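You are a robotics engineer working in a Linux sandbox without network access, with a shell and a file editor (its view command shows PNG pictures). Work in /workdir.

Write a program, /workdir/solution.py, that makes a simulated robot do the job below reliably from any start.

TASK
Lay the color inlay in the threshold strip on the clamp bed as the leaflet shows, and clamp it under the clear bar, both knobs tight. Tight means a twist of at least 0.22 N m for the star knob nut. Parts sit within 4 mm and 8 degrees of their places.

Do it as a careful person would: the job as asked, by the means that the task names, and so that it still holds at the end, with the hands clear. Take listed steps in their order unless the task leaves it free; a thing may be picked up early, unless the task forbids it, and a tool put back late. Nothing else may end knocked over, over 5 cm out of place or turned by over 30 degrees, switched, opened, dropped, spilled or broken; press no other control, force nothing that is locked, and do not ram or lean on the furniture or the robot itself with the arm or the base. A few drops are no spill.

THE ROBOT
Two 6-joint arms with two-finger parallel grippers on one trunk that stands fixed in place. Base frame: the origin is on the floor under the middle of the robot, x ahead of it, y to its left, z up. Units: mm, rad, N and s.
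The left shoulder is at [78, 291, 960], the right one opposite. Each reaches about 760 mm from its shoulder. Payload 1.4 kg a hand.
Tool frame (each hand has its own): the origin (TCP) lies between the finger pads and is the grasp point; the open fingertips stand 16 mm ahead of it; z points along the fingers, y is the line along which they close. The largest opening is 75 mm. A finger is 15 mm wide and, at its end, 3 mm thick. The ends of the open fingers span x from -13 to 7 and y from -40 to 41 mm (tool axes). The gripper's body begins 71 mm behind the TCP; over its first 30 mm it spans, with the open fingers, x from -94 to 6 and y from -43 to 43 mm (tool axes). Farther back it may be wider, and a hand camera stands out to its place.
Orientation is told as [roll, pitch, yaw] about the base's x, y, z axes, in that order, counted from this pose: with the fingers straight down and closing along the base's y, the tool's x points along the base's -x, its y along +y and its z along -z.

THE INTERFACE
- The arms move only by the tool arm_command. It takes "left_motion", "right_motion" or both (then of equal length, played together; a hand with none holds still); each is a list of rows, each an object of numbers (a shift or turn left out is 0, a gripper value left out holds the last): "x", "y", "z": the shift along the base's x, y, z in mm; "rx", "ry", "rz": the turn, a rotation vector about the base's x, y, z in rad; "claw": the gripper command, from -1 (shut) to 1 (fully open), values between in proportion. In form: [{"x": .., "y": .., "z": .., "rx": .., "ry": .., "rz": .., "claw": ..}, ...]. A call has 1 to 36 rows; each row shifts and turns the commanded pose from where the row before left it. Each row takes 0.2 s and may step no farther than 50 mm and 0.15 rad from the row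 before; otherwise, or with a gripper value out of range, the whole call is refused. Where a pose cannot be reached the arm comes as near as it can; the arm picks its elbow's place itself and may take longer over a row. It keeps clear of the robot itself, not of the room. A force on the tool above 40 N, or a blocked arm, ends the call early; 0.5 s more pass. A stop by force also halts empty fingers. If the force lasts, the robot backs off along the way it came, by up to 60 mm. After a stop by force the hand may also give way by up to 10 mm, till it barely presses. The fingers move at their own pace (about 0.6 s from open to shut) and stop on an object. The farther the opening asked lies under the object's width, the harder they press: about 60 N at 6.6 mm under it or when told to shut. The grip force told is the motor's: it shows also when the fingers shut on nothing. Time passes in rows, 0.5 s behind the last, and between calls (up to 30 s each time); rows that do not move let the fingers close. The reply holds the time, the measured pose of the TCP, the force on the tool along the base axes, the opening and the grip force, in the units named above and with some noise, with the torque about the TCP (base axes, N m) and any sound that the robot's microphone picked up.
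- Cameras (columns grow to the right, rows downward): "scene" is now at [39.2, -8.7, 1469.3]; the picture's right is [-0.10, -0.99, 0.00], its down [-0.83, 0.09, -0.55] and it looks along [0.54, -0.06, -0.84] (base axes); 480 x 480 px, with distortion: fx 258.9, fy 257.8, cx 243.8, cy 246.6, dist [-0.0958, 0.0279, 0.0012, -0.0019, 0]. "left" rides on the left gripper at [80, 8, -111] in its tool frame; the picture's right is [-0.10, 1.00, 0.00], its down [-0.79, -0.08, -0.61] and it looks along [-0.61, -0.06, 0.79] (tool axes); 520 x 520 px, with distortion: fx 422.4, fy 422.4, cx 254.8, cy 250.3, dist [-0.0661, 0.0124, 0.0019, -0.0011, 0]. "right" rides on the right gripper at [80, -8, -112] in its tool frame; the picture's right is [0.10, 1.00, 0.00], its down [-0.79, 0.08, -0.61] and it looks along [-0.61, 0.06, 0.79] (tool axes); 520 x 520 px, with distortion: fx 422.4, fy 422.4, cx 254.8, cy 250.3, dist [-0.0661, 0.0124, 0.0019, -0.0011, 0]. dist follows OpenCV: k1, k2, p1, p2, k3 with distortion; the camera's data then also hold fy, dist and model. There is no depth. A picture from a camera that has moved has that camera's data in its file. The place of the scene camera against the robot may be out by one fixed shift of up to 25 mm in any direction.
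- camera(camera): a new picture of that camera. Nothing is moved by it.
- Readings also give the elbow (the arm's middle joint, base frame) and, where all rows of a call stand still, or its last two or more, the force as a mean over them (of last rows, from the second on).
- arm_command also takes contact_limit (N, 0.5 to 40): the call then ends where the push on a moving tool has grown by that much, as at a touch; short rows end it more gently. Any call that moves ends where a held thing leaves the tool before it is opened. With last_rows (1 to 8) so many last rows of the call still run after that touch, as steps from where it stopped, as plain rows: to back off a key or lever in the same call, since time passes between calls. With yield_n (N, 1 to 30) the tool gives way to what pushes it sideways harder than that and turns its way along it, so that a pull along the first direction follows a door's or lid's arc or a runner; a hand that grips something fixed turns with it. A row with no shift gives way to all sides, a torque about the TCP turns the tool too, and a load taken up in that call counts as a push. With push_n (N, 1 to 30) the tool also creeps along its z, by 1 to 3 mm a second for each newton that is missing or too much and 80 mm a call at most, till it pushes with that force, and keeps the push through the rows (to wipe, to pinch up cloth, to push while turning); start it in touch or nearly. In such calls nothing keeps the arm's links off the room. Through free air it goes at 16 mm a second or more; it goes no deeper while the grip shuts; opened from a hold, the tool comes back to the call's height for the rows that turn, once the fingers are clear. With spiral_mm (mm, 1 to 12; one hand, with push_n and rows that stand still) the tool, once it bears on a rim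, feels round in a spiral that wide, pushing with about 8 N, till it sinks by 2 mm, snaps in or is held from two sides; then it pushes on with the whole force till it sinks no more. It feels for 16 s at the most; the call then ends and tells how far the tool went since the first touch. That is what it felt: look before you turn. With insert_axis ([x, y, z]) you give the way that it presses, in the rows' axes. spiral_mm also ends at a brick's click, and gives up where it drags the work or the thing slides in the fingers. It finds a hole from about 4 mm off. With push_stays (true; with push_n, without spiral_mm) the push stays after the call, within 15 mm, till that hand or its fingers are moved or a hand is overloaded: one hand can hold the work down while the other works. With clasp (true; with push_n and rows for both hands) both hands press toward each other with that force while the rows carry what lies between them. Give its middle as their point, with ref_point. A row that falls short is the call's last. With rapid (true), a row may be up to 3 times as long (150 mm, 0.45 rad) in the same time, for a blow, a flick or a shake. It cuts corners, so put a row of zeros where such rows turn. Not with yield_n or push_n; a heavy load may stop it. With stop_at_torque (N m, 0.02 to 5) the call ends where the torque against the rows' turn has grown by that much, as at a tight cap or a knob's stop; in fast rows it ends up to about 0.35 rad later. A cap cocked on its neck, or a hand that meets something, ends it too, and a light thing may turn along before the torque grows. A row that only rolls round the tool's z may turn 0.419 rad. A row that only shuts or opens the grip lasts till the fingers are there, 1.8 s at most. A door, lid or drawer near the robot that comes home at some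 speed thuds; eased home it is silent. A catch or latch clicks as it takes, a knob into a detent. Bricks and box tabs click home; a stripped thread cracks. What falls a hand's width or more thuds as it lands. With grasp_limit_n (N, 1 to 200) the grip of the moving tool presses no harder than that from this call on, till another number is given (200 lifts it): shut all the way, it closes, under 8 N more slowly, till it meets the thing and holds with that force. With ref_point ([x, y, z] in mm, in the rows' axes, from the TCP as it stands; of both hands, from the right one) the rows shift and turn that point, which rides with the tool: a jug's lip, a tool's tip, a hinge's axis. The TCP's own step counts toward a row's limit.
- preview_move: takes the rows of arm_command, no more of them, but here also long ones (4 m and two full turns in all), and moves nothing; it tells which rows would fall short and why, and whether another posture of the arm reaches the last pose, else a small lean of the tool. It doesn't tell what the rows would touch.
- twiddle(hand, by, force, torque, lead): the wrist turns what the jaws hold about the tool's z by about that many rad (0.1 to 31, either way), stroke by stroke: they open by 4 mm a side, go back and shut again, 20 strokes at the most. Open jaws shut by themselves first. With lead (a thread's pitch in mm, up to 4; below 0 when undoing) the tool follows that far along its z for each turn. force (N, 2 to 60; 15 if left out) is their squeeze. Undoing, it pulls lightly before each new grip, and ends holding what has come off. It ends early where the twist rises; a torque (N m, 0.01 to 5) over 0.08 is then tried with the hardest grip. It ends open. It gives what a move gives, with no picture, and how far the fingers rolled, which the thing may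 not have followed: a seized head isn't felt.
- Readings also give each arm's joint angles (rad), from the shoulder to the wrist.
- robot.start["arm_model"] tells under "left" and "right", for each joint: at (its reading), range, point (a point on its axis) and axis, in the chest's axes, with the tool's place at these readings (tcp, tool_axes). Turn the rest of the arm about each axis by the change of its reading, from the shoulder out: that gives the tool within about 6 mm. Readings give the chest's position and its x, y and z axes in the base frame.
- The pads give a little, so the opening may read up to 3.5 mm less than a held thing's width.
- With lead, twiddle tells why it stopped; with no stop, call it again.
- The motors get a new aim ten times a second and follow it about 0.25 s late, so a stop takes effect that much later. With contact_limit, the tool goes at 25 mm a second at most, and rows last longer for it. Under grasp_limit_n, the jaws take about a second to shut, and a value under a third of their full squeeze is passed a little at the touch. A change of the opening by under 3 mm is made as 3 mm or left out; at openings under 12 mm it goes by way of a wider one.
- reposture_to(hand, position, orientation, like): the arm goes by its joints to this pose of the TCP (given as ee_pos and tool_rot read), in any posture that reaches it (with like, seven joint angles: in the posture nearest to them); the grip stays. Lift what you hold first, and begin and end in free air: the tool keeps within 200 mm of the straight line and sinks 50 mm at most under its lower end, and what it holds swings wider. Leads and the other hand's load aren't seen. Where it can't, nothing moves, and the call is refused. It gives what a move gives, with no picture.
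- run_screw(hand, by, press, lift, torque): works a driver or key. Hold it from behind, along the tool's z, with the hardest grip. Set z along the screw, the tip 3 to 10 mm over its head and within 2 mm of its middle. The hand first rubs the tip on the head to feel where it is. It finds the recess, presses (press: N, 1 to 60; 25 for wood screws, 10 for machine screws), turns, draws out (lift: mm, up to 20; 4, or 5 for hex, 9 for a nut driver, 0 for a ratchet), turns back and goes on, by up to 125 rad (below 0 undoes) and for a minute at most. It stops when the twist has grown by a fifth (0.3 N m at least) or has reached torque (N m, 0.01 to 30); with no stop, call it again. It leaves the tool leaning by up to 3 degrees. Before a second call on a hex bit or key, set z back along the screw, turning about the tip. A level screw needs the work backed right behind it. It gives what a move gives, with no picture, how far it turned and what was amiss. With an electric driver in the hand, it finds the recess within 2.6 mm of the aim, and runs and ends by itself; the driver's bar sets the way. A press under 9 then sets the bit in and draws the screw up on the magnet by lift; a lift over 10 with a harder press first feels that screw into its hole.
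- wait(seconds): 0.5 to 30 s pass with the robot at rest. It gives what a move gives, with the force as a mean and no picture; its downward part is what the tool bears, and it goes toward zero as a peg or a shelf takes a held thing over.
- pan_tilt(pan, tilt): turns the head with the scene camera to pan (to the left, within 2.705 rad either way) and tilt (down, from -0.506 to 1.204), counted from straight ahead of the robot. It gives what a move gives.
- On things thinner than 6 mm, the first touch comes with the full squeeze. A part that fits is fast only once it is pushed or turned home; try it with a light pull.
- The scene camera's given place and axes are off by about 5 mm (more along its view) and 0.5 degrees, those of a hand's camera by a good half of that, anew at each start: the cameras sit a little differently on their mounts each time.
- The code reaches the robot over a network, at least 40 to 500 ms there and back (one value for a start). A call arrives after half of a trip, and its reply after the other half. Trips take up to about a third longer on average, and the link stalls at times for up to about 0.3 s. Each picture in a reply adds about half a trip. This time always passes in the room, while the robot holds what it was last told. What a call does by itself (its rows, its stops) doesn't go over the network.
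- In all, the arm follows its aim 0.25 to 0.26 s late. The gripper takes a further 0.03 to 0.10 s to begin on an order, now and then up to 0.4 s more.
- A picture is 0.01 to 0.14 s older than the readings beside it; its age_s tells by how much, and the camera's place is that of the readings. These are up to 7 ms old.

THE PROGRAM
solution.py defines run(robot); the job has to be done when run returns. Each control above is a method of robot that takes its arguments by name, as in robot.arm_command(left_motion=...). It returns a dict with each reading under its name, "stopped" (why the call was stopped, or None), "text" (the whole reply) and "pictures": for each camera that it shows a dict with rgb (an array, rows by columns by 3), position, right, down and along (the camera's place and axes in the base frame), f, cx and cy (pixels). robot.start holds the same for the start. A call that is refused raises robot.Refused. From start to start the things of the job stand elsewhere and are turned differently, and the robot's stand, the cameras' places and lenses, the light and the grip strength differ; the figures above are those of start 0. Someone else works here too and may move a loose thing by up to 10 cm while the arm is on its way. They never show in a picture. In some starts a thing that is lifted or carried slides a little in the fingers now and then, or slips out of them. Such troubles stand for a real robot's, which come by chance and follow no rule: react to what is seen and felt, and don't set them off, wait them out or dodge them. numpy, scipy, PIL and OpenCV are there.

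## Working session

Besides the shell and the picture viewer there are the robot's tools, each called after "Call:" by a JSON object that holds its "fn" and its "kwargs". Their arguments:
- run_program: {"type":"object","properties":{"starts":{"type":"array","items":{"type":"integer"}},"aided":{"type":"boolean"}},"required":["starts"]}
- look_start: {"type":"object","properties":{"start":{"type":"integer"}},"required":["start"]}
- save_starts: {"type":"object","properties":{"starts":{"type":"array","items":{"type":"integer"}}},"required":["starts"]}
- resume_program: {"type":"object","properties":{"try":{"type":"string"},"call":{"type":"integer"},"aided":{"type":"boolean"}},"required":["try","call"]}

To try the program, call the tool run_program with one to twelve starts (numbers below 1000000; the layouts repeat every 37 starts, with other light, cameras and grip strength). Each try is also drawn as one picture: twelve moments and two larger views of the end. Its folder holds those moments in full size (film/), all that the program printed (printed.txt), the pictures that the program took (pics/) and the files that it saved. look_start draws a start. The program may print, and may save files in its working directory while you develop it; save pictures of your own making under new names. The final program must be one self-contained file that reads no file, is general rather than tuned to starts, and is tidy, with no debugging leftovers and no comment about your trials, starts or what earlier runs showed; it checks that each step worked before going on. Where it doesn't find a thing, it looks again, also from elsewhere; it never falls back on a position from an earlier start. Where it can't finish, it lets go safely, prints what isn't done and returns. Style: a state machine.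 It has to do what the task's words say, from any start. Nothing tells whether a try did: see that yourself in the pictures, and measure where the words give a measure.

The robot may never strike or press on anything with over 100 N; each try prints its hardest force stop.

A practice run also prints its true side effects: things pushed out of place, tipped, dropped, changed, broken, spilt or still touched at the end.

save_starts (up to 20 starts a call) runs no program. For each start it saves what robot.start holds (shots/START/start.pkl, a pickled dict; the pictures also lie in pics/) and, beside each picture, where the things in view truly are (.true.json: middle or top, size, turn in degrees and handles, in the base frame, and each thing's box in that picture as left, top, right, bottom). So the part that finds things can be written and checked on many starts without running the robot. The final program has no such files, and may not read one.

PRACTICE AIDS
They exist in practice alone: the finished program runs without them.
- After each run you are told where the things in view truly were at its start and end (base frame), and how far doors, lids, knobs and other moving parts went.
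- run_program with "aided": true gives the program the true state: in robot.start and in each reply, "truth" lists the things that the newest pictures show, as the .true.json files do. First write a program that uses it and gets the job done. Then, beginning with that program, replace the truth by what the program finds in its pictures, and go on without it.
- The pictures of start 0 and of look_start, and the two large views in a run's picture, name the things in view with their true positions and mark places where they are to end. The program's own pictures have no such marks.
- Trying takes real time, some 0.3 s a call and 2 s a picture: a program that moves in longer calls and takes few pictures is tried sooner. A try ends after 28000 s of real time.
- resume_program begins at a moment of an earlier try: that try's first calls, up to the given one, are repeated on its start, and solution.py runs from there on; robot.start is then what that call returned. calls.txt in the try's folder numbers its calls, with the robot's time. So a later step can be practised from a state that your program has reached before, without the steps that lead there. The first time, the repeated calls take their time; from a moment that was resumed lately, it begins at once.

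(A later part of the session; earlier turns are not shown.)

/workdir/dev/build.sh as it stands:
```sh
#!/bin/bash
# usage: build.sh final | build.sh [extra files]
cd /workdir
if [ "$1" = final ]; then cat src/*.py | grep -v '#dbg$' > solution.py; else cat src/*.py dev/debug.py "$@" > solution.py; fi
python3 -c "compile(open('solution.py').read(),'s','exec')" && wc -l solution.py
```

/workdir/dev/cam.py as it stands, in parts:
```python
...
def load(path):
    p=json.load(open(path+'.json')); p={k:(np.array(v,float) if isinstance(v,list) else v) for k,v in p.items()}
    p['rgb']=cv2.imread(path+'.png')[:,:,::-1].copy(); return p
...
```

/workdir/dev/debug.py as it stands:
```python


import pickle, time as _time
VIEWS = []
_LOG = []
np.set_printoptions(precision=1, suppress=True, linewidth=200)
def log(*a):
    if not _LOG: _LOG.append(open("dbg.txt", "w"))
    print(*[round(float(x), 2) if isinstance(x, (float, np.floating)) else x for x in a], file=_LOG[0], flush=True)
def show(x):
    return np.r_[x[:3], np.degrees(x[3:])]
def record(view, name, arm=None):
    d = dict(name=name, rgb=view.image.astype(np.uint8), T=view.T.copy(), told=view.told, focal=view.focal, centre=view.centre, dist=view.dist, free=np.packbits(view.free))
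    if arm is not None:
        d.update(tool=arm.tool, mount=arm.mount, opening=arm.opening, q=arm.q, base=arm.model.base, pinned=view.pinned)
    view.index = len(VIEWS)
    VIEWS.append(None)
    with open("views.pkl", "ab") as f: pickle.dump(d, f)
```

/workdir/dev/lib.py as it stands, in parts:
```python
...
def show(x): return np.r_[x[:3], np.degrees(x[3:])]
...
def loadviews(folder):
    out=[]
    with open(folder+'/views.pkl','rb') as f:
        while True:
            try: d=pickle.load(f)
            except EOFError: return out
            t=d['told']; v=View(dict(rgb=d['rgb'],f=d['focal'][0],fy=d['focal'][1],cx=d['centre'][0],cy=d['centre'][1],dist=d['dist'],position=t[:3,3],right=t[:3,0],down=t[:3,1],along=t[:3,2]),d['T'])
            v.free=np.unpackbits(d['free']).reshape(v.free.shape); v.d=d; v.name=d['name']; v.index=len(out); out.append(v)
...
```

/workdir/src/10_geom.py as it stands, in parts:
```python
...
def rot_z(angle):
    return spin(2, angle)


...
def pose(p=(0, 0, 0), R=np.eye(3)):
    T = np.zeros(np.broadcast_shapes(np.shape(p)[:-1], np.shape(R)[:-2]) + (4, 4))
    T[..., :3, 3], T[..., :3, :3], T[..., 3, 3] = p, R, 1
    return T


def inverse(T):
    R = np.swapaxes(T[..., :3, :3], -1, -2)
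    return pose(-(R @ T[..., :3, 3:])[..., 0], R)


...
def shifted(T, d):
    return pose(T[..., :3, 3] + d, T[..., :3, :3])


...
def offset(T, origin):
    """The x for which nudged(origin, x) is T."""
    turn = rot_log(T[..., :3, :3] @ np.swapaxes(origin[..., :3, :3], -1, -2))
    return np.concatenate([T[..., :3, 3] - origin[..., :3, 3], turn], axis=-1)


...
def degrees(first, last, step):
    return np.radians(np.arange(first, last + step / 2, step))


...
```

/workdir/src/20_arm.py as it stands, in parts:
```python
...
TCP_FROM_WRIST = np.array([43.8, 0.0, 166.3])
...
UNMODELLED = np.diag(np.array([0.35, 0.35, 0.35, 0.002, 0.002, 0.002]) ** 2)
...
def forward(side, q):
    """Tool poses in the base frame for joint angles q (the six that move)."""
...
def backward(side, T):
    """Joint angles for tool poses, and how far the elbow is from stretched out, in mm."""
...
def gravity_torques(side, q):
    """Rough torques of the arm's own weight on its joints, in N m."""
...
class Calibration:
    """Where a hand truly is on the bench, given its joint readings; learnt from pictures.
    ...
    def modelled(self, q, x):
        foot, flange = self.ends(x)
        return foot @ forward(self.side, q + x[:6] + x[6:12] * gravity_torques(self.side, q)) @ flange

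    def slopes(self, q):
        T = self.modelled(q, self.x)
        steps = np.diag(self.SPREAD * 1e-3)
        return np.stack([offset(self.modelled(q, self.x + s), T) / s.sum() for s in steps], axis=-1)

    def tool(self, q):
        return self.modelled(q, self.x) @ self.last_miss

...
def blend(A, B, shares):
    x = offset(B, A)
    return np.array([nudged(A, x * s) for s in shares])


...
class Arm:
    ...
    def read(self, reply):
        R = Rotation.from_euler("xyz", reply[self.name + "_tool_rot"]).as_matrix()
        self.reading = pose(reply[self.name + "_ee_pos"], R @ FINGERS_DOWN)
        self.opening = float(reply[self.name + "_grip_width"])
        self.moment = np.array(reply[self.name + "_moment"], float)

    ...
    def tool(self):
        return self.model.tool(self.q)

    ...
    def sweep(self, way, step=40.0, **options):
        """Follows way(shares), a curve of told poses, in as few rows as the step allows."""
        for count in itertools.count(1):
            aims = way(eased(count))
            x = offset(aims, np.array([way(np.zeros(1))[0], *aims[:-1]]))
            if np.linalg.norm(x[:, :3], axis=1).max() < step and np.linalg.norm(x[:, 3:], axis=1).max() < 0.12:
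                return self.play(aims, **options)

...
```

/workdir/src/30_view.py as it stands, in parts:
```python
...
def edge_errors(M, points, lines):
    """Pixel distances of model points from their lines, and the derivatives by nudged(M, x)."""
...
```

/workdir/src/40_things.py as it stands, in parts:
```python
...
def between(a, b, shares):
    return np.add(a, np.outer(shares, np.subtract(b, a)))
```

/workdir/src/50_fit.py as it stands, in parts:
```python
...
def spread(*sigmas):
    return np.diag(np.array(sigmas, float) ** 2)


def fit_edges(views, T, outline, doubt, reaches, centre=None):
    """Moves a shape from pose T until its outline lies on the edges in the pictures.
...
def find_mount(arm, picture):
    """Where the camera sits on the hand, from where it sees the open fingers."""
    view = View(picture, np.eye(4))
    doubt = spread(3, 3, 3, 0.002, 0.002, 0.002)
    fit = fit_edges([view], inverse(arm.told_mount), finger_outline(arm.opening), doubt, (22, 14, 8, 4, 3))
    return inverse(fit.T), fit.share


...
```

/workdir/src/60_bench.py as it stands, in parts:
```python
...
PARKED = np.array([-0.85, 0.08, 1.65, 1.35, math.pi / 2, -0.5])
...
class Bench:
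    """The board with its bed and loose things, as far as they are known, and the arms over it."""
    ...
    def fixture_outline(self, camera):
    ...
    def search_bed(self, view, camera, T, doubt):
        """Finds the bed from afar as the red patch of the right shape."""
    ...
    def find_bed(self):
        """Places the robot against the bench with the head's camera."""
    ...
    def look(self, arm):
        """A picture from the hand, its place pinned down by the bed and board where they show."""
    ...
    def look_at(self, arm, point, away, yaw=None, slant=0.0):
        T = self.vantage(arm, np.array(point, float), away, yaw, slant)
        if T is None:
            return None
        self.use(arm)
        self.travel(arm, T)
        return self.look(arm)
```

```bash
cd /workdir && cat > /tmp/c.py <<'E'
exec(open('/workdir/dev/lib.py').read())
np.set_printoptions(precision=2)
class R: pass
D=[]
for s in (14,5):
    r=R(); r.start=pickle.load(open(f'/workdir/shots/{s}/start.pkl','rb')); b=Bench(r)
    V=loadviews(f'runs/010_start{s}'); E=[]
    for v in V[1:]:
        if v.name not in b.bed_redness: b.search_bed(v,v.name,np.eye(4),spread(10,10,10,.02,.02,.02))
        f=fit_edges([v],np.eye(4),b.fixture_outline(v.name),spread(10,10,10,.03,.03,.03),(25,12,8,4,2,2))
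        T=inverse(f.T)@v.T; tool=T@inverse(v.d['mount']); A=np.eye(6); A[:3,3:]=np.cross(np.eye(3),tool[:3,3])
        D.append(dict(s=s,i=v.index,tool=tool,H=A.T@f.information@A,q=v.d['q'],share=f.share,base=v.d['base'],mount=v.d['mount']))
    ds=[d for d in D if d['s']==s]
    for j in range(6):
        a,c=ds[3+2*j],ds[4+2*j]
        dq=[backward(-1,inverse(d['base'])@d['tool'])[0]-d['q'] for d in (a,c)]
        pred=a['tool']@inverse(forward(-1,a['q']))@forward(-1,c['q'])
        print(s,j,'dq',np.degrees(dq[0]-dq[1]),'dx',show(offset(c['tool'],pred)),'%.2f'%a['share'])
pickle.dump(D,open('/tmp/D2.pkl','wb'))
E
python3 /tmp/c.py; cut -c1-110 runs/010_start14/dbg.txt | tail -22
```

```text
14 0 dq [ 0.02 -0.04  0.02 -0.02  0.   -0.01] dx [ 0.02  0.22 -0.23  0.03  0.03  0.03] 0.90
14 1 dq [ 0.05 -0.03  0.16 -0.18  0.11  0.09] dx [ 0.03 -0.14  0.24 -0.05  0.05 -0.06] 0.92
14 2 dq [-0.03  0.02 -0.04  0.03 -0.04 -0.03] dx [-0.08 -0.02  0.04  0.04 -0.02  0.01] 0.91
14 3 dq [-0.04  0.08 -0.2   0.11 -0.05  0.07] dx [-0.25  0.15 -0.26  0.1  -0.05 -0.13] 0.90
14 4 dq [ 0.03  0.05 -0.   -0.12  0.17  0.03] dx [-0.27 -0.24  0.32 -0.16  0.08 -0.  ] 0.91
14 5 dq [-0.07 -0.1   0.11 -0.16 -0.08  0.07] dx [-0.26 -0.24 -0.2   0.13  0.09 -0.14] 0.91
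5 0 dq [ 0.07 -0.33  0.59 -0.4  -0.05 -0.03] dx [ 0.32  0.6  -0.    0.06  0.14  0.1 ] 0.93
5 1 dq [-0.14  0.12 -0.16  0.12 -0.03 -0.02] dx [-0.18 -1.15  0.26  0.07 -0.1  -0.12] 0.91
5 2 dq [-0.14 -0.13  0.22 -0.19 -0.01 -0.02] dx [-0.28 -1.08 -0.06  0.03  0.1  -0.12] 0.92
5 3 dq [ 0.09  0.25 -0.51  0.33  0.05 -0.01] dx [-0.19  0.84 -0.3  -0.02 -0.07  0.1 ] 0.91
5 4 dq [ 0.07 -0.27  0.49 -0.34  0.11  0.04] dx [ 0.54  0.05 -0.07 -0.1   0.09  0.04] 0.92
5 5 dq [ 0.   -0.12  0.17 -0.08 -0.03  0.01] dx [ 0.24  0.09 -0.16  0.05  0.01 -0.01] 0.91
look 24 left (0.86, 289) at [  9.7  97.9 150.4] moved [ 0.8  0.5  0.2 -0.3 -0.2  0.2]
look 25 left (0.87, 234) at [ -5.5  73.4 150.7] moved [-0.1  0.2 -0.1 -0.1  0.1 -0.2]
look 26 left (0.91, 224) at [  9.1  88.4 134. ] moved [-0.   0.5 -0.2 -0.2 -0.  -0.1]
look 27 left (0.9, 360) at [  0.4 125.  161.2] moved [ 0.3 -0.3 -0.5  0.  -0.1  0.1]
look 28 left (0.96, 216) at [-10.   62.1 120. ] moved [-0.8  0.  -0.6  0.1 -0.1 -0.1]
look 29 left (0.92, 227) at [ -0.2 113.4  88.6] moved [ 0.  -0.1 -0.9 -0.  -0.1  0.2]
look 30 left (0.91, 244) at [ -4.5  96.2 109.8] moved [-0.2  0.1 -0.8  0.  -0.1 -0.2]
look 31 left (0.92, 172) at [12.9 73.5 89.8] moved [-0.4  0.3  0.1 -0.2 -0.1 -0.2]
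look 32 left (0.92, 207) at [  4.5  91.5 114.1] moved [-0.1  0.8 -0.4 -0.3  0.1 -0.3]
look 33 left (0.91, 186) at [  1.7 120.9  84.9] moved [ 1.1  1.6  0.3 -0.2  0.  -0.1]
look 34 left (0.87, 204) at [  8.6 158.2 150.6] moved [-0.6 -0.  -0.7 -0.3 -0.4  0. ]
look 35 left (0.92, 249) at [-7.4 70.3 93.6] moved [-0.2  0.9 -0.4  0.  -0.3  0.2]
look 36 left (0.88, 280) at [  6.6  92.7 122.8] moved [-0.3 -0.5  0.2  0.1  0.1 -0.1]
look 37 left (0.92, 253) at [ -6.3  86.1 110. ] moved [-0.4 -1.2  0.1 -0.   0.  -0.2]
look 38 left (0.94, 366) at [-37.9 143.1 185.8] moved [-0.3  0.5 -0.5  0.  -0.2  0.1]
look 39 left (0.95, 329) at [-32.4  90.5 164.4] moved [-0.6  0.9 -0.6 -0.  -0.3  0. ]
look 40 left (0.94, 179) at [  0.4 127.9  67. ] moved [ 0.1  0.5  0.4 -0.3  0.1 -0.2]
look 41 left (0.91, 267) at [-12.4  75.3 106.7] moved [ 0.8  0.7  0.5 -0.2  0.1  0.1]
look 42 left (0.95, 290) at [-35.7  52.  146. ] moved [ 0.6  1.1 -0.3  0.2 -0.1  0.2]
look 43 left (0.95, 459) at [-86.5  78.4 179.3] moved [ 0.7  0.6 -0.6 -0.1 -0.1  0.1]
look 44 left (0.89, 191) at [  1.8 110.  116.5] moved [-0.1  0.3  0.1 -0.1 -0.2 -0.2]
look 45 left (0.85, 215) at [ -0.5  98.5 147.2] moved [ 0.8  0.6 -0.2 -0.1 -0.1  0. ]
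```

```bash
cd /workdir && cat > /tmp/d.py <<'E'
exec(open('/workdir/dev/lib.py').read())
np.set_printoptions(precision=2)
D=pickle.load(open('/tmp/D2.pkl','rb'))
for d in pickle.load(open('/tmp/D.pkl','rb')):
    if d['s'] in(14,5) and d['name']=='left':
        P=np.vstack([m[1] for m in d['ms']]); l=np.vstack([m[2] for m in d['ms']])
        e,J=edge_errors(inverse(d['T']),P,l); J=J@np.kron(np.eye(2),d['T'][:3,:3].T); w=1/(1+(e/.6)**2)
        tool=d['T']@inverse(d['mount']); A=np.eye(6); A[:3,3:]=np.cross(np.eye(3),tool[:3,3])
        D.append(dict(s=d['s'],i=100+d['i'],tool=tool,H=A.T@(J.T@(J*w[:,None]))@A,q=d['q'],base=d['base'],share=1))
for s in (14,5):
    ds=[d for d in D if d['s']==s and not 4<=d['i']<=14]; Q=np.array([d['q'] for d in ds]); seen=np.array([d['tool'] for d in ds])
    W=np.array([np.linalg.inv(np.linalg.inv(d['H']*.3+1e-5*np.eye(6))+UNMODELLED) for d in ds]); L=np.swapaxes(np.linalg.cholesky((W+np.swapaxes(W,1,2))/2),1,2)
    m=Calibration(-1,ds[0]['base']); Qm=Q-Q.mean(0)
    def pred(p):
        q=Q+p[24:30]*Qm+p[30:36]*Qm**2
        return m.modelled(q,p[:24])
    sp=np.r_[m.SPREAD,[1e-7]*12]
    for name,ch in [('base',{}),('gain',{i:.02 for i in range(24,30)}),('quad',{i:.02 for i in range(30,36)}),('flange',{18:3,19:3,20:3,21:.01,22:.01,23:.01}),('sag',{7:.02,8:.02,9:.05,10:.05,11:.05})]:
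        for k,v in ch.items(): sp[k]=v
        f=lambda z: np.r_[np.einsum('nij,nj->ni',L,offset(pred(z*sp),seen)).ravel(),z]
        r=least_squares(f,np.zeros(36),loss='soft_l1'); p=r.x*sp; c=(f(r.x)[:-36].reshape(-1,6)**2).sum(1)
        print(s,name,'%.0f'%r.cost,np.round(c).astype(int))
    print(np.degrees(p[:6]),np.degrees(p[6:12]),p[12:15],np.degrees(p[15:18]),p[18:21],np.degrees(p[21:24]),p[24:30]*100,p[30:]*100)
E
python3 /tmp/d.py
```

```text
14 base 160 [  1   3   2   5   1   1   4  38   9  10  12   1  25  30   2   2   4   7   4   4   6  11   8   4 737  17   2   5   5   6  10   4   3  22   1   3   3  17  91   7   4   8]
14 gain 153 [  1   1   2   7   2   2   2  40  10   9  11   1  22  36   1   2   3   6   3   3   4  12   8   3 711  16   2   4   3   6  10   4   2  28   1   2   2  13  86   6   1  11]
14 quad 151 [  1   1   2   7   3   1   2  42  11   7  12   1  22  35   1   2   3   6   2   3   4  12   7   3 702  15   2   4   3   8  11   4   2  27   1   2   2  10  78   7   1   9]
14 flange 150 [  1   1   2   7   3   1   2  42  11   7  12   1  22  34   1   2   3   6   2   3   4  13   7   3 702  15   2   4   3   8  12   4   2  26   1   2   2  10  78   7   1   9]
14 sag 149 [  1   1   2   7   3   2   2  42  11   7  12   1  21  34   1   2   3   6   2   3   4  13   7   3 701  15   2   4   3   8  11   4   2  26   1   2   2  10  78   7   1   9]
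[-0.89  0.34  1.03  0.05 -3.41 -1.59] [ 0.    0.02 -0.26  1.02  0.2  -0.46] [-2.98 28.11 -7.32] [ 0.56 -1.73  0.1 ] [ 1.21  0.14 -0.26] [-0.23  0.02  0.1 ] [-0.43 -0.04 -0.19 -0.73 -0.72 -0.09] [-0.78  0.15 -0.01 -0.76 -1.07  0.06]
5 base 264 [ 30   5   4  20   8  29  12  53   6  34   4   3   8  10  26   3  59 104 102 159  10  19  19 174  30  71  26  12  17  14  40  28   8  78  29   5   6  63  42  14  19   7]
5 gain 219 [ 4  6  2 18 10 26 13 56  5 30  5  6  8 15 13  1 24 46 44 61 12 27 32 82 35 26 25 12  8 14 22 20  7 86  4  5  4 24 44 12 37  6]
5 quad 183 [ 5  3  2 15  9 14  4 55 12 25  5  4  5  9 13  2 13 17 17 29  7 26 23 33 29 11 24  5  5 26  8 10  3 78  5  3  3 24 33 15 40  6]
5 flange 180 [ 5  3  2 16  9 14  4 54 12 25  5  4  5  9 13  2 13 17 16 30  8 27 23 32 29 11 25  5  5 27  7 10  3 78  5  3  3 24 32 16 40  6]
5 sag 178 [ 4  3  2 15 10 15  4 56 13 25  5  5  5  9 13  3 11 16 14 30  7 26 22 29 29  9 24  6  6 28  6 11  2 78  5  2  3 23 30 17 42  6]
[-0.17  1.73 -1.56  5.78 -0.91 -3.56] [ 0.    0.24 -0.69 -0.03  0.67  0.83] [ 2.15  9.97 -4.08] [ 0.13 -2.07  0.02] [ 1.96  0.29 -0.1 ] [ 0.15 -0.33  0.14] [-1.72 -3.84 -1.42 -1.65 -0.38 -0.11] [-0.56  1.52  3.63 -0.77 -1.42 -0.08]
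```

```bash
cd /workdir && cat >> /tmp/d.py <<'E'
    sp=np.r_[m.SPREAD,[1e-7]*12]
    m.x=p[:24]; J=m.slopes(Q)[:,:,:6]
    for name,sj in [('j1',[.15,0,0,0,0,0]),('j1,6,7',[.15,0,0,0,.1,.1]),('all',[.15,.05,.05,.1,.1,.1])]:
        N=UNMODELLED+J@np.diag(np.radians(sj)**2)@np.swapaxes(J,1,2)
        W=np.array([np.linalg.inv(np.linalg.inv(d['H']*.3+1e-5*np.eye(6))+n) for d,n in zip(ds,N)]); L=np.swapaxes(np.linalg.cholesky((W+np.swapaxes(W,1,2))/2),1,2)
        r=least_squares(f,np.zeros(36),loss='soft_l1'); p=r.x*sp; c=(f(r.x)[:-36].reshape(-1,6)**2).sum(1)
        print('##',s,name,'%.0f'%r.cost,np.round(c).astype(int))
    E=offset(seen,pred(p)); dq=np.degrees(np.einsum('ij,nkj,nkl,nl->ni',np.diag(np.radians(sj)**2),J,W,E))
    for k in np.argsort(-c)[:7]: print('##  ',ds[k]['i'],'%.2f'%ds[k]['share'],show(E[k]),np.degrees(Q[k]).round())
    print('##',np.c_[dq[:,0],np.degrees(np.r_[0,np.diff(Q[:,0])])].T.round(2))
E
python3 /tmp/d.py | sed -n '/^##/,/]]/p' | cut -c1-220
```

```text
## 14 j1 125 [  1   2   1   4   1   1   2  38   8   4  12   1  24  32   2   1   2   4   3   2   4   3   8   2 438   2   3   5   4   2   2   2   2  23   1   2   1  12  49   2   2   7]
## 14 j1,6,7 121 [  1   2   1   4   1   1   2  37   8   4  12   1  24  31   1   1   1   3   2   2   4   2   7   2 436   2   2   5   4   2   1   2   2  22   1   2   1  12  48   2   2   7]
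## 14 all 106 [  1   1   1   3   0   1   2  34   7   3   9   1  16  30   1   1   1   2   2   2   3   2   7   2 310   2   2   4   4   2   1   1   2  21   1   2   1  11  35   1   2   6]
##   36 0.45 [-2.81 14.53  0.25 -1.39 -0.99  0.56] [ 32.  52.  51.  77.  85. -77.]
##   105 1.00 [-2.73 -0.48  2.71 -0.74 -0.06 -0.72] [ 35.  35.  64.  63. 104.  34.]
##   19 0.82 [ 4.04  2.28  1.58 -0.64  1.57  0.1 ] [ 47.  40.  63.  76. 114. -92.]
##   25 0.89 [ 1.1  -2.56  0.17  0.65  0.61  0.03] [ 27.  46.  57.  78.  92. 107.]
##   45 0.83 [ 1.78 -2.    0.2   0.83  0.44  0.19] [ 24.  42.  64.  74.  92. 115.]
##   24 0.79 [-2.55  0.18  1.33 -0.24 -1.44  0.2 ] [ 34.  51.  48.  81.  92. -85.]
##   104 1.00 [ 1.33 -1.47 -5.18  0.01 -0.42  0.08] [53. 16. 83. 76. 97. 53.]
## [[ -0.02   0.07  -0.06   0.05  -0.03   0.01   0.09  -0.06   0.06   0.12   0.05  -0.05  -0.05   0.11   0.04   0.01   0.1    0.02   0.06   0.08   0.06  -0.09   0.05
   -0.06  -1.08   0.18  -0.02  -0.04   0.04  -0.07  -0.12  -0.08   0.04  -0.05  -0.01   0.06  -0.06  -0.14   0.3   -0.08   0.06  -0.04]
 [  0.   -26.13   7.78  -0.02   4.72   0.04 -10.83  25.2   -3.72 -16.63   1.03   2.58   3.93  -7.34  -7.09  11.15  -1.89   4.66  -5.5   -6.85  -4.     4.35 -12.73
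   24.63  -1.39  -4.69  -0.12   5.46 -19.71  19.41   1.92   2.84 -17.35   4.25  21.98 -26.16   7.75  24.76 -17.94   0.53 -35.27   0.41]]
## 5 j1 212 [ 15   5   5  11   3  37   9  65   9  14   5   2   7   7  12   2  39  42  59 100   8  11  27 119  19  38   7   8  14   6  30  42   6  73  14   3   7  36  33  10  16   5]
## 5 j1,6,7 203 [15  5  5 11  4 38  9 53  8 13  5  2  6  7 10  2 33 33 49 90  8 11 26 99 20 31  7  7 13  6 25 44  6 74 14  4  7 34 25 10 17  7]
## 5 all 147 [ 8  3  3  7  1  8  5 38  2  9  4  1  5  4  9  2 22 34 37 46  5  4 12 60  9 23  5  4  8  4 18 11  4 65  8  2  5 28 23  5 12  5]
##   45 0.88 [ 2.43 -0.29  3.33 -0.04  0.81 -0.15] [ 15.  47.  56.  76.  97. 109.]
##   35 0.98 [-4.4   1.87 -0.79 -0.21  0.12  0.41] [ 22.  66.  33.  78.  90. -34.]
##   31 0.95 [-3.85  1.66 -1.19 -0.37  0.46  0.01] [ 8. 68. 32. 82. 77. 70.]
##   19 0.82 [ 4.08  2.1   3.54 -0.64  0.63  0.02] [ 33.  46.  52.  80. 112. -83.]
##   30 0.94 [-4.04 -0.08 -0.91 -0.13 -0.03  0.03] [15. 63. 34. 80. 91.  7.]
##   29 0.93 [-3.39  0.56 -0.89 -0.36 -0.21  0.35] [ 23.  69.  32.  83. 103. -53.]
##   104 1.00 [ 3.24  4.08 -2.41 -0.33 -0.28 -0.11] [30. 16. 81. 79. 90. 33.]
## [[ -0.24   0.08   0.02   0.18  -0.12  -0.15   0.12  -0.06  -0.1    0.2   -0.01  -0.03  -0.09   0.06   0.03  -0.04  -0.09   0.02   0.08  -0.02   0.17  -0.06   0.19
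   -0.09   0.13   0.1    0.2   -0.07   0.22  -0.19   0.04  -0.16   0.14  -0.05  -0.24   0.09   0.02  -0.28   0.1   -0.17   0.26   0.17]
 [  0.   -23.69   5.81  -0.07   1.55   1.89  -8.3   24.29  -1.39 -19.81   1.55   2.49   4.4   -1.73 -15.76  13.65   0.13   7.    -8.67  -6.31  -4.2    3.79 -12.27
   26.59  -4.06  -3.67  -1.73   5.26 -18.69  19.49  -1.15   3.51 -14.89   9.02  15.67 -23.39   5.64  16.88 -12.23   2.7  -38.31   2.76]]
```

```bash
cd /workdir && cat > /tmp/e.py <<'E'
exec(open('/workdir/dev/lib.py').read())
np.set_printoptions(precision=2)
D=pickle.load(open('/tmp/D2.pkl','rb'))
for s in (14,5):
    al=[d for d in D if d['s']==s]; SG=np.tanh(np.diff([PARKED]+[d['q'] for d in al],axis=0)/.005)
    keep=[k for k,d in enumerate(al) if not 4<=d['i']<=15 and d['share']>.84]
    ds=[al[k] for k in keep]; SG=SG[keep]; Q=np.array([d['q'] for d in ds]); seen=np.array([d['tool'] for d in ds])
    W=np.array([np.linalg.inv(np.linalg.inv(d['H']*.3+1e-5*np.eye(6))+UNMODELLED) for d in ds]); L=np.swapaxes(np.linalg.cholesky((W+np.swapaxes(W,1,2))/2),1,2)
    m=Calibration(-1,ds[0]['base']); Qm=Q-Q.mean(0); TQ=gravity_torques(-1,Q); U0,F0=UPPER_ARM,FOREARM
    def pred(p):
        global UPPER_ARM,FOREARM
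        q=Q+p[24:30]*SG+p[30:36]*np.tanh(TQ/.05)+p[38:44]*Qm+p[44:50]*Qm**2
        UPPER_ARM,FOREARM=U0+p[36],F0+p[37]; T=m.modelled(q,p[:24]); UPPER_ARM,FOREARM=U0,F0
        return T
    lash={i:.004 for i in range(24,30)}
    for name,ch in [('base',{}),('lash',lash),('glash',{**lash,**{i:.004 for i in range(30,36)}}),('len',{**lash,36:3,37:3}),('gain',{**lash,**{i:.02 for i in range(38,44)}}),('quad',{**lash,**{i:.02 for i in range(38,50)}}),('bigoff',{**lash,1:.2,2:.2,3:.2,12:50,14:50,16:.1})]:
        sp=np.r_[m.SPREAD,[1e-7]*26]
        for k,v in ch.items(): sp[k]=v
        f=lambda z: np.r_[np.einsum('nij,nj->ni',L,offset(pred(z*sp),seen)).ravel(),z]
        r=least_squares(f,np.zeros(50),loss='soft_l1'); p=r.x*sp; c=(f(r.x)[:-50].reshape(-1,6)**2).sum(1)
        print(s,name,'%.0f'%r.cost,np.round(c).astype(int))
        print('     ',np.degrees(p[:6]),{'lash':np.degrees(p[24:30]),'glash':np.degrees(p[30:36]),'len':p[36:38],'gain':p[38:44]*100,'quad':p[38:]*100}.get(name,p[12:15]))
E
python3 /tmp/e.py
```

```text
14 base 65 [ 1  2  3  2  1  3  9  9 13  2 34  2  4  3  8  3  3  4 10  8  4 16  1  4  4  7 12  4  2]
      [-0.85 -0.41  0.75 -0.37 -3.39 -1.59] [-2.44 28.18 -6.16]
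14 lash 45 [ 1  1  2  1  2  1  7  3 14  1 41  1  2  1  7  1  2  2  2  6  2  3  3  4  4  2  1  1  1]
      [-0.9  -0.06  0.3  -0.3  -3.5  -1.64] [-0.1  -0.02 -0.01 -0.02 -0.06 -0.04]
14 glash 45 [ 1  1  2  1  1  1  7  3 13  1 40  1  2  1  6  1  2  2  2  6  2  2  3  4  4  2  1  1  1]
      [-0.88 -0.02  0.31 -0.33 -3.5  -1.62] [-0.   -0.    0.   -0.03 -0.   -0.04]
14 len 45 [ 1  1  2  1  2  1  6  3 14  1 41  1  2  1  7  1  2  2  2  6  2  3  3  4  4  2  1  1  1]
      [-0.91 -0.11  0.31 -0.27 -3.49 -1.66] [-0.16 -0.22]
14 gain 44 [ 1  0  2  1  2  1  6  3 13  1 44  1  2  1  5  1  2  2  2  6  2  3  3  3  3  2  1  2  1]
      [-0.93 -0.32  0.32  0.11 -3.49 -1.69] [ 0.01 -0.31 -0.37 -0.94 -0.19 -0.03]
14 quad 44 [ 1  0  2  1  2  1  5  3 13  1 45  1  2  1  5  1  2  2  2  5  2  3  4  3  3  2  1  2  1]
      [-0.94  0.11  0.24  0.1  -3.5  -1.71] [ 0.03  0.04 -0.45 -0.97 -0.2  -0.02 -0.44 -0.51  0.05  0.17 -0.59  0.01]
14 bigoff 44 [ 1  1  2  1  2  1  6  3 14  1 42  1  2  1  7  1  2  2  2  6  1  3  4  4  4  2  1  2  1]
      [-0.87  0.15  0.3  -0.33 -3.51 -1.62] [-3.08 28.32 -6.7 ]
5 base 202 [35  7  9 12 54 14 15 41  6  9 10 11  9  5 22 32 35 57 20 16 30 53 27 20 30 16 10 13 18 57 10 81]
      [ 0.15  6.71 -2.14  4.47 -1.23 -3.34] [ 1.7  14.2   7.79]
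5 lash 179 [33  5 11  2 54  8 37 23  4  5  9  7  8  4 19 34 31 58 22  8 32 65 15 24 10  9  6  4 23 55  5 82]
      [-0.07  7.57 -3.09  4.78 -1.35 -3.63] [-0.11 -0.01  0.   -0.03 -0.01 -0.04]
5 glash 164 [28  3 13 18 13  3 30 18  8  2  9  9 10 36  6 36 16 47 38  5 70 31 18 10  7  4  8  5 18 19  3 84]
      [-0.24  6.34 -2.91  4.94 -1.25 -3.81] [ 0.    0.02 -0.04 -0.45  0.1   0.09]
5 len 164 [ 6  7  9  2 73  6 24 14  4  4  9 11  7  7  9 29 19 57 28  7 25 54 15 24  7 13  6  7 14 70  5 92]
      [-0.12  4.9  -1.47  5.27 -1.29 -3.68] [-4.74 -4.39]
5 gain 145 [12  6  7  2 30  8  5 17  7  8  8 14 15  3 10 30 19 41 21  7 30 31 17 13  9 15  6  4 17 29  5 84]
      [-0.1   8.9  -5.15  5.14 -1.3  -3.66] [-1.98  2.43 -0.44 -1.01  1.82  0.  ]
5 quad 109 [15  3  3  0 13  3  8 18  6  4  6  9 15  3  3 12  8 28  8  2 21  9 11  7 11  9  1  9  7 14  2 83]
      [-0.26  3.89 -4.57  5.26 -0.93 -3.76] [-1.71 -2.14 -1.67 -1.11  0.43 -0.05  0.13  0.01  4.36 -0.38 -1.58 -0.08]
5 bigoff 168 [45  5 12  2 51  8 52 24  6  6 12  7  6  3 17 27 26 47 24  9 33 58 16 21 11 10  6  5 23 54  5 82]
      [-0.06  9.12 -3.95  4.72 -1.39 -3.61] [-0.23 12.69  5.48]
```

```bash
cd /workdir && cat > /tmp/f.py <<'E'
exec(open('/workdir/dev/lib.py').read())
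np.set_printoptions(precision=1)
D=pickle.load(open('/tmp/D2.pkl','rb'))
al=[d for d in D if d['s']==5 and not 5<=d['i']<=15]
rows=[]
for d in al:
    T=pose([517,80,752])@d['tool']; t=forward(-1,d['q']); q=d['q']
    w=lambda T: T[:3,3]-T[:3,:3]@TCP_FROM_WRIST
    A=rot_z(-q[0]); sd=np.sqrt(np.diag(np.linalg.inv(d['H']*.3+1e-5*np.eye(6))))
    dq=np.degrees(backward(-1,T)[0]-q); rows.append((q[2],d['i'],np.degrees(q).round().astype(int),np.degrees(q[1]+q[2]+q[3])-180,A.T@(w(T)-w(t)),dq[1]+dq[2]+dq[3],dq[4],dq[5],np.degrees(sd[3:].max()),d['share']))
for r in sorted(rows,key=lambda r:r[0]): print(r[1],r[2],'tip %.0f'%r[3],'wrist',r[4],'dtip %.1f d6 %.1f d7 %.1f sd %.2f sh %.2f'%r[5:])
E
python3 /tmp/f.py
```

```text
29 [ 23  69  32  83 103 -53] tip 3 wrist [-3.3  8.9 -9.3] dtip 3.1 d6 -0.8 d7 -3.8 sd 0.39 sh 0.93
31 [ 8 68 32 82 77 70] tip 2 wrist [-2.8  5.2 -8.8] dtip 3.3 d6 -0.5 d7 -3.7 sd 0.33 sh 0.95
35 [ 22  66  33  78  90 -34] tip -4 wrist [ -4.6   8.9 -10.4] dtip 3.3 d6 -0.7 d7 -3.8 sd 0.24 sh 0.98
30 [15 63 34 80 91  7] tip -3 wrist [-5.   4.6 -9.4] dtip 2.9 d6 -0.5 d7 -3.7 sd 0.23 sh 0.94
42 [18 57 36 82 90 51] tip -4 wrist [ -3.8   2.3 -10. ] dtip 2.9 d6 0.1 d7 -3.4 sd 0.29 sh 0.97
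37 [15 62 37 79 90 27] tip -3 wrist [-3.2  3.4 -9. ] dtip 3.1 d6 -0.3 d7 -3.6 sd 0.24 sh 0.97
28 [16 60 37 80 90 39] tip -3 wrist [-3.4  4.8 -9.4] dtip 3.0 d6 -0.1 d7 -3.6 sd 0.25 sh 0.97
26 [ 3 61 41 82 69 74] tip 4 wrist [-0.3  4.5 -7.4] dtip 2.9 d6 -0.7 d7 -3.8 sd 0.42 sh 0.95
20 [ 31  51  42  83 105  95] tip -4 wrist [  2.4   3.  -10.4] dtip 3.4 d6 0.3 d7 -3.7 sd 0.18 sh 0.98
16 [15 50 46 81 90 48] tip -3 wrist [ 0.4  4.  -8. ] dtip 2.8 d6 -0.2 d7 -3.6 sd 0.30 sh 0.96
27 [ 16  51  46  80  90 -50] tip -3 wrist [ 1.5  7.1 -8.2] dtip 3.1 d6 -0.8 d7 -3.8 sd 0.21 sh 0.88
25 [ 18  49  50  80  97 111] tip -1 wrist [ 5.6  0.  -7.8] dtip 3.6 d6 0.4 d7 -3.3 sd 0.21 sh 0.86
36 [ 18  52  51  75  83 -89] tip -2 wrist [ 5.7  5.9 -7.4] dtip 3.9 d6 -0.5 d7 -4.0 sd 0.13 sh 0.90
2 [ 8 49 52 76 83 80] tip -2 wrist [ 3.   2.2 -6.4] dtip 2.8 d6 -0.3 d7 -3.8 sd 0.38 sh 0.96
19 [ 33  46  52  80 112 -83] tip -2 wrist [ 7.7 12.8 -3.9] dtip 3.6 d6 -1.3 d7 -4.7 sd 0.36 sh 0.82
34 [-4 51 53 78 69 78] tip 2 wrist [ 1.2  0.2 -6.1] dtip 2.0 d6 -0.6 d7 -3.3 sd 0.62 sh 0.90
24 [ 20  48  53  76  90 -96] tip -4 wrist [ 7.5  8.4 -6.6] dtip 3.8 d6 -0.7 d7 -4.1 sd 0.25 sh 0.87
45 [ 15  47  56  76  97 109] tip -1 wrist [ 9.8  2.5 -4.1] dtip 4.0 d6 -0.2 d7 -3.6 sd 0.13 sh 0.88
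22 [ 13  45  57  71  77 -73] tip -7 wrist [ 5.3  6.1 -6.8] dtip 3.3 d6 -0.5 d7 -3.8 sd 0.18 sh 0.93
4 [ 13  47  58  70  82 -73] tip -4 wrist [ 5.8  5.2 -6.1] dtip 3.3 d6 -0.6 d7 -3.9 sd 0.17 sh 0.93
3 [ 13  47  59  70  82 -73] tip -4 wrist [ 5.3  6.4 -6.6] dtip 3.3 d6 -0.6 d7 -3.9 sd 0.17 sh 0.93
39 [ 18  42  59  69  86 -28] tip -9 wrist [ 1.8  6.1 -8.2] dtip 2.7 d6 -0.4 d7 -4.1 sd 0.21 sh 0.96
32 [ 4 52 60 68 68 86] tip -0 wrist [ 5.1  1.4 -6. ] dtip 2.8 d6 -0.3 d7 -3.7 sd 0.35 sh 0.94
18 [ 8 46 62 69 90 81] tip -4 wrist [ 5.   1.3 -6.4] dtip 2.9 d6 -0.2 d7 -3.8 sd 0.34 sh 0.96
23 [ 16  45  64  64  84 -41] tip -8 wrist [ 3.7  6.8 -8. ] dtip 3.0 d6 -0.6 d7 -4.1 sd 0.18 sh 0.93
38 [ 13  36  64  71  86 -34] tip -9 wrist [ 1.9  3.  -8.2] dtip 2.7 d6 -0.6 d7 -3.9 sd 0.22 sh 0.94
44 [ 6 47 64 66 84 89] tip -3 wrist [ 5.5  1.2 -5.8] dtip 2.9 d6 -0.3 d7 -3.8 sd 0.44 sh 0.86
41 [ 19  43  72  59 104  82] tip -6 wrist [ 6.3  4.2 -8.1] dtip 3.4 d6 0.1 d7 -3.8 sd 0.17 sh 0.95
21 [12 33 73 64 91  5] tip -10 wrist [ 2.1  2.1 -9.1] dtip 2.5 d6 -0.5 d7 -3.9 sd 0.23 sh 0.94
1 [31 15 77 76 98 30] tip -13 wrist [ 3.6  3.8 -9.1] dtip 3.2 d6 -0.0 d7 -4.0 sd 0.22 sh 0.97
33 [  8  43  77  58  90 111] tip -3 wrist [ 8.3  2.4 -6.1] dtip 3.5 d6 -0.1 d7 -3.7 sd 0.34 sh 0.97
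40 [-1 47 80 50 68 92] tip -3 wrist [ 7.1  0.1 -5. ] dtip 3.0 d6 -0.3 d7 -3.6 sd 0.39 sh 0.98
17 [17 27 88 48 90  0] tip -17 wrist [ 4.6  5.7 -9. ] dtip 3.1 d6 -0.5 d7 -4.1 sd 0.15 sh 0.98
43 [21 21 89 53 93 15] tip -17 wrist [ 4.7  5.5 -9.2] dtip 3.1 d6 -0.4 d7 -4.2 sd 0.14 sh 0.98
```

```bash
cd /workdir && python3 - <<'E'
s=open('/tmp/e.py').read()
a=s.index("    for name,ch in"); b=s.index("        sp=np.r_")
s=s[:a]+"""    fl={18:4,19:4,20:4,21:.015,22:.015,23:.015}
    for name,ch in [('flange',{**lash,**fl}),('sag',{**lash,7:.03,8:.03,9:.1,10:.1,11:.1}),('ecc',{**lash,**{i:.01 for i in range(50,62)}}),('ecc2',{**lash,**{i:.006 for i in range(62,74)}}),('ecc4',{**lash,**{i:.004 for i in range(74,86)}}),('ecc8',{**lash,**{i:.004 for i in range(86,98)}})]:
"""+s[b:]
s=s.replace("[1e-7]*26","[1e-7]*74").replace("zeros(50)","zeros(98)").replace("[:-50]","[:-98]").replace("+p[44:50]*Qm**2","+p[44:50]*Qm**2+sum(p[i:i+6]*np.sin(k*Q)+p[i+6:i+12]*np.cos(k*Q) for i,k in((50,1),(62,2),(74,4),(86,8)))")
s=s.replace("{'lash'","{'flange':show(p[18:24]),'sag':np.degrees(p[6:12]),'ecc':np.degrees(p[50:62]),'ecc2':np.degrees(p[62:74]),'ecc4':np.degrees(p[74:86]),'ecc8':np.degrees(p[86:98]),'lash'").replace("for s in (14,5)","for s in (5,)")
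open('/tmp/e2.py','w').write(s)
E
python3 /tmp/e2.py; tail -5 runs/010_start5/calls.txt | cut -c1-300; grep -c . runs/010_start5/calls.txt; cut -c1-110 runs/010_start5/dbg.txt | tail -18
```

```text
5 flange 170 [29  5 12  3 51  8 26 24  3  7  8  9 13  5 18 44 27 59 23  9 29 55 16 19 11 10  4  4 21 53  5 83]
      [-0.01  7.02 -2.95  4.59 -1.37 -3.23] [ 2.86  0.44  6.31  0.06 -0.1   0.32]
5 sag 176 [31  5  9  5 60  6 40 22  4  4  8  8  8  5 16 33 28 59 17 11 31 60 14 21 10 10 12  5 18 63  4 81]
      [-0.06  7.63 -1.39  5.01 -1.36 -3.61] [ 0.   -0.08 -0.68  0.28  2.37  2.63]
5 ecc 118 [12  3  3  1 13  3  7 17  6  3  6 10 13  4  3 18  9 29  9  2 23 11 13  8 10 10  3  7  8 14  2 82]
      [-0.03  5.26 -0.71  5.1  -1.18 -3.85] [-1.03 -0.24 -3.93 -0.11  0.19  0.04  0.03  0.46 -1.75  0.5  -0.38  0.12]
5 ecc2 114 [18  3  3  0 11  3  8 16  7  4  7  9 15  4  3 17  9 29  8  2 22 12 12  8  9  8  2  8  8 13  2 82]
      [-0.14  4.65 -3.51  5.01 -1.22 -3.79] [-0.5   0.05 -0.99  0.24 -0.16  0.07  0.15  0.45  0.85  0.07 -0.25  0.01]
5 ecc4 113 [25  3  2  0 10  2  8 15  6  5  5 10 16  4  3 15 13 32  8  4 22 12 10  8 12  7  7  9  9  9  1 80]
      [-0.21  5.27 -4.84  5.06 -1.11 -3.74] [-0.11  0.16  0.43 -0.13  0.04  0.    0.25 -0.06  0.17 -0.06  0.17 -0.07]
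5 ecc8 125 [11  2  2  3 10  1 33 10  6  2  6 10 14 10  8 16 18 38  2  3 38 34 10 19  6  4 19  7  6 10  2 78]
      [-0.01  6.   -7.2   5.51 -1.04 -3.51] [ 0.11  0.01 -0.13  0.05 -0.06 -0.02  0.14 -0.07 -0.05  0.22  0.06 -0.05]
103 221.8 s camera
104 226.5 s arm_command
105 226.9 s camera
106 229.3 s arm_command
107 229.7 s camera
107
look 28 left (0.98, 235) at [-16.6  69.1 121.7] moved [-4.1  1.7 -2.3  0.   0.1  0.3]
look 29 left (0.88, 155) at [  3.4 106.1  82.8] moved [-5.1  1.7 -3.2 -0.1 -0.   0.4]
look 30 left (0.93, 245) at [ -9.6 105.1 110.4] moved [-4.6  0.4 -1.9 -0.2  0.   0.1]
look 31 left (0.92, 194) at [ 8.2 76.5 88.5] moved [-3.1  1.8 -1.9 -0.2  0.4  0.2]
look 32 left (0.93, 215) at [  5.1  85.6 118.4] moved [ 0.7 -0.7 -0.1 -0.2 -0.3 -0.3]
look 33 left (0.97, 196) at [ -3.3 117.1  86.3] moved [-1.6  1.3  0.4  0.2  0.3 -0.1]
look 34 left (0.91, 209) at [  4.7 155.3 154.3] moved [ 1.7 -1.3 -0.6 -0.3 -0.8 -0.1]
look 35 left (0.84, 136) at [-2.  69.4 88.2] moved [-4.   0.8 -1.6 -0.1  0.1  0.6]
look 36 left (0.9, 311) at [ 14.9  94.7 123.5] moved [-0.4  0.1  0.2  0.1  0.5 -0.1]
look 37 left (0.98, 249) at [-10.9  89.5 108.5] moved [-2.1 -0.3 -0.7 -0.1 -0.   0. ]
look 38 left (0.95, 354) at [-39.  142.6 185.3] moved [-1.2 -1.2 -1.4 -0.1 -0.3 -0.2]
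look 39 left (0.95, 328) at [-27.9  97.9 163.8] moved [-0.2  1.5 -0.7 -0.1 -0.4  0. ]
look 40 left (0.93, 186) at [  0.8 121.4  74.7] moved [-0.5 -1.2  1.4 -0.1  0.4 -0.2]
look 41 left (0.95, 272) at [-18.2  74.8  99.8] moved [-0.4  1.9 -0.5  0.1  0.2  0.1]
look 42 left (0.98, 210) at [-22.   50.1 146.2] moved [-1.8  0.3 -1.1 -0.  -0.2  0.1]
look 43 left (0.97, 466) at [-90.8  81.4 177.2] moved [-2.8  2.7 -3.5 -0.1  0.2  0.1]
look 44 left (0.87, 185) at [  2.8 106.9 118.5] moved [ 0.2 -0.7 -0.  -0.1 -0.2 -0.4]
look 45 left (0.86, 254) at [ -1.7  76.2 143.7] moved [ 1.5  1.2 -0.3  0.3  0.2 -0. ]
```

```bash
cd /workdir && cat > dev/t_rad.py <<'E'
def run(robot):
    b = Bench(robot)
    for arm in b.arms:
        arm.mount, share = find_mount(arm, robot.start["pictures"][arm.name])
        q0 = arm.q
        arm.sweep(lambda s: forward(arm.side, between(q0, PARKED, s)))
    b.find_bed()
    arm = b.arms[0]; s = arm.side
    b.look_at(arm, (0, -20*s, 10), 430, 0, 0.3)
    b.look_at(arm, (0, -100*s, 10), 260, -1.2*s, 0.2)
    q0 = np.radians([16, 45, 62, 68, 90, -50]); q1 = arm.q
    arm.sweep(lambda t: forward(arm.side, between(q1, q0, t)))
    T0 = forward(s, q0); d = rot_z(s * q0[0])[:, 0]
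    for r in [0, 10, 18, 24, 29, 33, 36, 39, 41, 39, 36, 33, 29, 24, 18, 10, 0]:
        a = arm.aim; e = shifted(T0, r * d)
        arm.sweep(lambda t: blend(a, e, t), 8, rest=2)
        rep = robot.wait(seconds=0.5)
        v = b.look(arm)
        true = pose([517, 80, 752]) @ arm.tool; x = offset(true, arm.reading); A = rot_z(-s * q0[0])
        log("R", r, np.degrees(rep["left_joint angles"]), np.degrees(arm.q[1:4]), A @ x[:3], np.degrees(A @ x[3:]), rep["chest position"], "lag", A @ offset(arm.reading, e)[:3])
E
dev/build.sh dev/t_rad.py
```

```text
934 solution.py
```

Call:
{"fn": "run_program", "kwargs": {"starts": [5]}}

```text
start 5: the program ran to its end; ended at 82 s after 59 calls; force stops 0; side effects: none; picture: runs/011_start5/film.png
truly, at the start (base frame, mm): grooved threshold strip middle [338.0, 91.0, 757.0], turned 90.0 degrees; blue inlay piece middle [428.0, 342.0, 758.0], turned -26.0 degrees; blue inlay piece middle [574.0, -265.0, 758.0], turned -108.0 degrees; brown inlay piece middle [446.0, -298.0, 758.0], turned -145.0 degrees; brown inlay piece middle [509.0, -241.0, 758.0], turned -178.0 degrees; green inlay piece middle [381.0, -132.0, 758.0], turned 78.0 degrees; green inlay piece middle [609.0, 323.0, 758.0], turned 34.0 degrees; pink inlay piece middle [535.0, 474.0, 758.0], turned -86.0 degrees; pink inlay piece middle [471.0, 485.0, 756.0], turned -110.0 degrees; black inlay piece middle [510.0, 303.0, 758.0], turned 70.0 degrees; black inlay piece middle [330.0, -362.0, 746.0], turned 77.0 degrees; clear pressure bar middle [617.0, 80.0, 758.0], turned -90.0 degrees; star knob nut middle [544.0, 409.0, 763.0], turned 45.0 degrees; star knob nut middle [590.0, -197.0, 763.0], turned 148.0 degrees; folded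 crew t-shirt middle [521.0, -709.0, 769.0], turned -89.0 degrees; folded crew t-shirt middle [538.0, -704.0, 749.0], turned -91.0 degrees
truly, at the end (base frame, mm): grooved threshold strip middle [338.0, 91.0, 757.0], turned 90.0 degrees; blue inlay piece middle [428.0, 342.0, 758.0], turned -26.0 degrees; blue inlay piece middle [574.0, -265.0, 758.0], turned -108.0 degrees; brown inlay piece middle [446.0, -298.0, 758.0], turned -145.0 degrees; brown inlay piece middle [509.0, -241.0, 758.0], turned -178.0 degrees; green inlay piece middle [381.0, -132.0, 758.0], turned 78.0 degrees; green inlay piece middle [609.0, 323.0, 758.0], turned 34.0 degrees; black inlay piece middle [510.0, 303.0, 758.0], turned 70.0 degrees; black inlay piece middle [330.0, -362.0, 746.0], turned 77.0 degrees; clear pressure bar middle [617.0, 80.0, 758.0], turned -90.0 degrees; star knob nut middle [590.0, -197.0, 763.0], turned 148.0 degrees; inlay clamp bed middle [517.0, 80.0, 782.0], turned -90.0 degrees; inlay parts board middle [497.0, 80.0, 746.0], turned -90.0 degrees; inlay leaflet middle [867.0, 75.0, 873.0], turned -97.0 degrees; folded crew t-shirt middle [521.0, -709.0, 769.0], turned -89.0 degrees; folded crew t-shirt middle [538.0, -704.0, 749.0], turned -91.0 degrees
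```

```bash
cd /workdir && grep ^R runs/011_start5/dbg.txt
```

```text
R 0 [ 15.9  45.3   0.   62.2  67.8  89.8 -49.8] [45.3 62.1 67.9] [-2.6  6.1 -6.9] [-0.5  3.  -3.2] [-0.2, 0.0, 959.8] lag [-0.7  0.  -3.1]
R 10 [ 15.9  47.3   0.   57.4  69.5  89.8 -49.8] [47.3 57.4 69.7] [-2.5  5.7 -6.5] [-0.4  2.9 -3.3] [-0.2, 0.0, 959.8] lag [0.2 0.6 2.1]
R 18 [ 15.9  50.    0.   52.7  71.7  89.8 -49.8] [50.  52.6 71.8] [-3.9  6.  -6.5] [-0.3  3.  -3.2] [-0.2, 0.0, 959.8] lag [0.2 0.2 2.1]
R 24 [ 15.9  52.3   0.   48.7  73.4  89.9 -49.8] [52.3 48.5 73.6] [-5.3  6.3 -6.8] [-0.4  3.2 -3.2] [-0.2, 0.0, 959.8] lag [0.6 0.  1.6]
R 29 [ 16.   54.3   0.   44.9  75.2  89.9 -49.9] [54.3 44.8 75.3] [-7.1  6.2 -7.3] [-0.4  3.2 -3. ] [-0.2, 0.0, 959.8] lag [ 0.6 -0.1  2.2]
R 33 [ 16.   56.1   0.   41.5  76.8  89.9 -49.9] [56.2 41.3 77. ] [-8.4  6.1 -7.7] [-0.4  3.3 -3.1] [-0.2, 0.0, 959.8] lag [ 0.8 -0.1  2.1]
R 36 [ 15.9  57.4   0.   38.7  78.2  90.  -49.9] [57.5 38.6 78.3] [-9.3  5.7 -7.8] [-0.5  3.4 -3.1] [-0.2, 0.0, 959.8] lag [0.4 0.4 3.1]
R 39 [ 16.   58.8   0.   36.2  79.4  90.  -49.9] [58.8 36.1 79.5] [-10.4   6.2  -8.2] [-0.5  3.4 -3. ] [-0.2, 0.0, 959.8] lag [-0.  -0.   2.8]
R 41 [ 16.   61.1   0.   31.9  81.6  90.  -49.9] [61.1 31.7 81.8] [-11.9   6.2  -8.7] [-0.6  3.5 -3. ] [-0.2, 0.0, 959.8] lag [0.9 0.  2.9]
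R 39 [ 16.   61.    0.   33.4  81.2  90.  -49.9] [61.  33.2 81.4] [-11.6   6.2  -8.7] [-0.6  3.5 -3. ] [-0.2, 0.0, 959.8] lag [-0.4 -0.2 -2.7]
R 36 [ 16.   59.2   0.   37.1  79.5  90.  -49.9] [59.2 37.  79.6] [-9.9  6.3 -8.1] [-0.7  3.5 -3. ] [-0.2, 0.0, 959.8] lag [-1.2 -0.2 -4.6]
R 33 [ 16.   57.4   0.   40.3  78.   89.9 -49.9] [57.4 40.2 78.1] [-8.6  6.1 -8. ] [-0.6  3.4 -3.1] [-0.2, 0.0, 959.8] lag [-1.4 -0.1 -3.3]
R 29 [ 16.   55.8   0.   43.5  76.4  89.9 -49.9] [55.8 43.4 76.5] [-7.5  6.3 -7.6] [-0.5  3.3 -3.1] [-0.2, 0.0, 959.8] lag [-1.  -0.5 -4. ]
R 24 [ 15.9  53.6   0.   47.4  74.6  89.9 -49.9] [53.7 47.3 74.8] [-6.   5.8 -7.3] [-0.5  3.3 -3.2] [-0.2, 0.0, 959.8] lag [-1.1 -0.1 -3.7]
R 18 [ 15.9  51.6   0.   51.2  72.9  89.8 -49.8] [51.6 51.1 73. ] [-4.4  5.7 -6.9] [-0.5  3.2 -3.2] [-0.2, 0.0, 959.8] lag [-0.7  0.1 -4. ]
R 10 [ 15.9  48.7   0.   56.5  70.5  89.8 -49.8] [48.8 56.3 70.7] [-2.9  5.8 -6.6] [-0.4  3.1 -3.2] [-0.2, 0.0, 959.8] lag [-1.1 -0.3 -4.3]
R 0 [ 15.9  45.6   0.   61.8  68.4  89.8 -49.9] [45.6 61.7 68.5] [-2.   5.6 -6.6] [-0.7  3.2 -3.3] [-0.2, 0.0, 959.8] lag [-1.8  0.1 -3.1]
```

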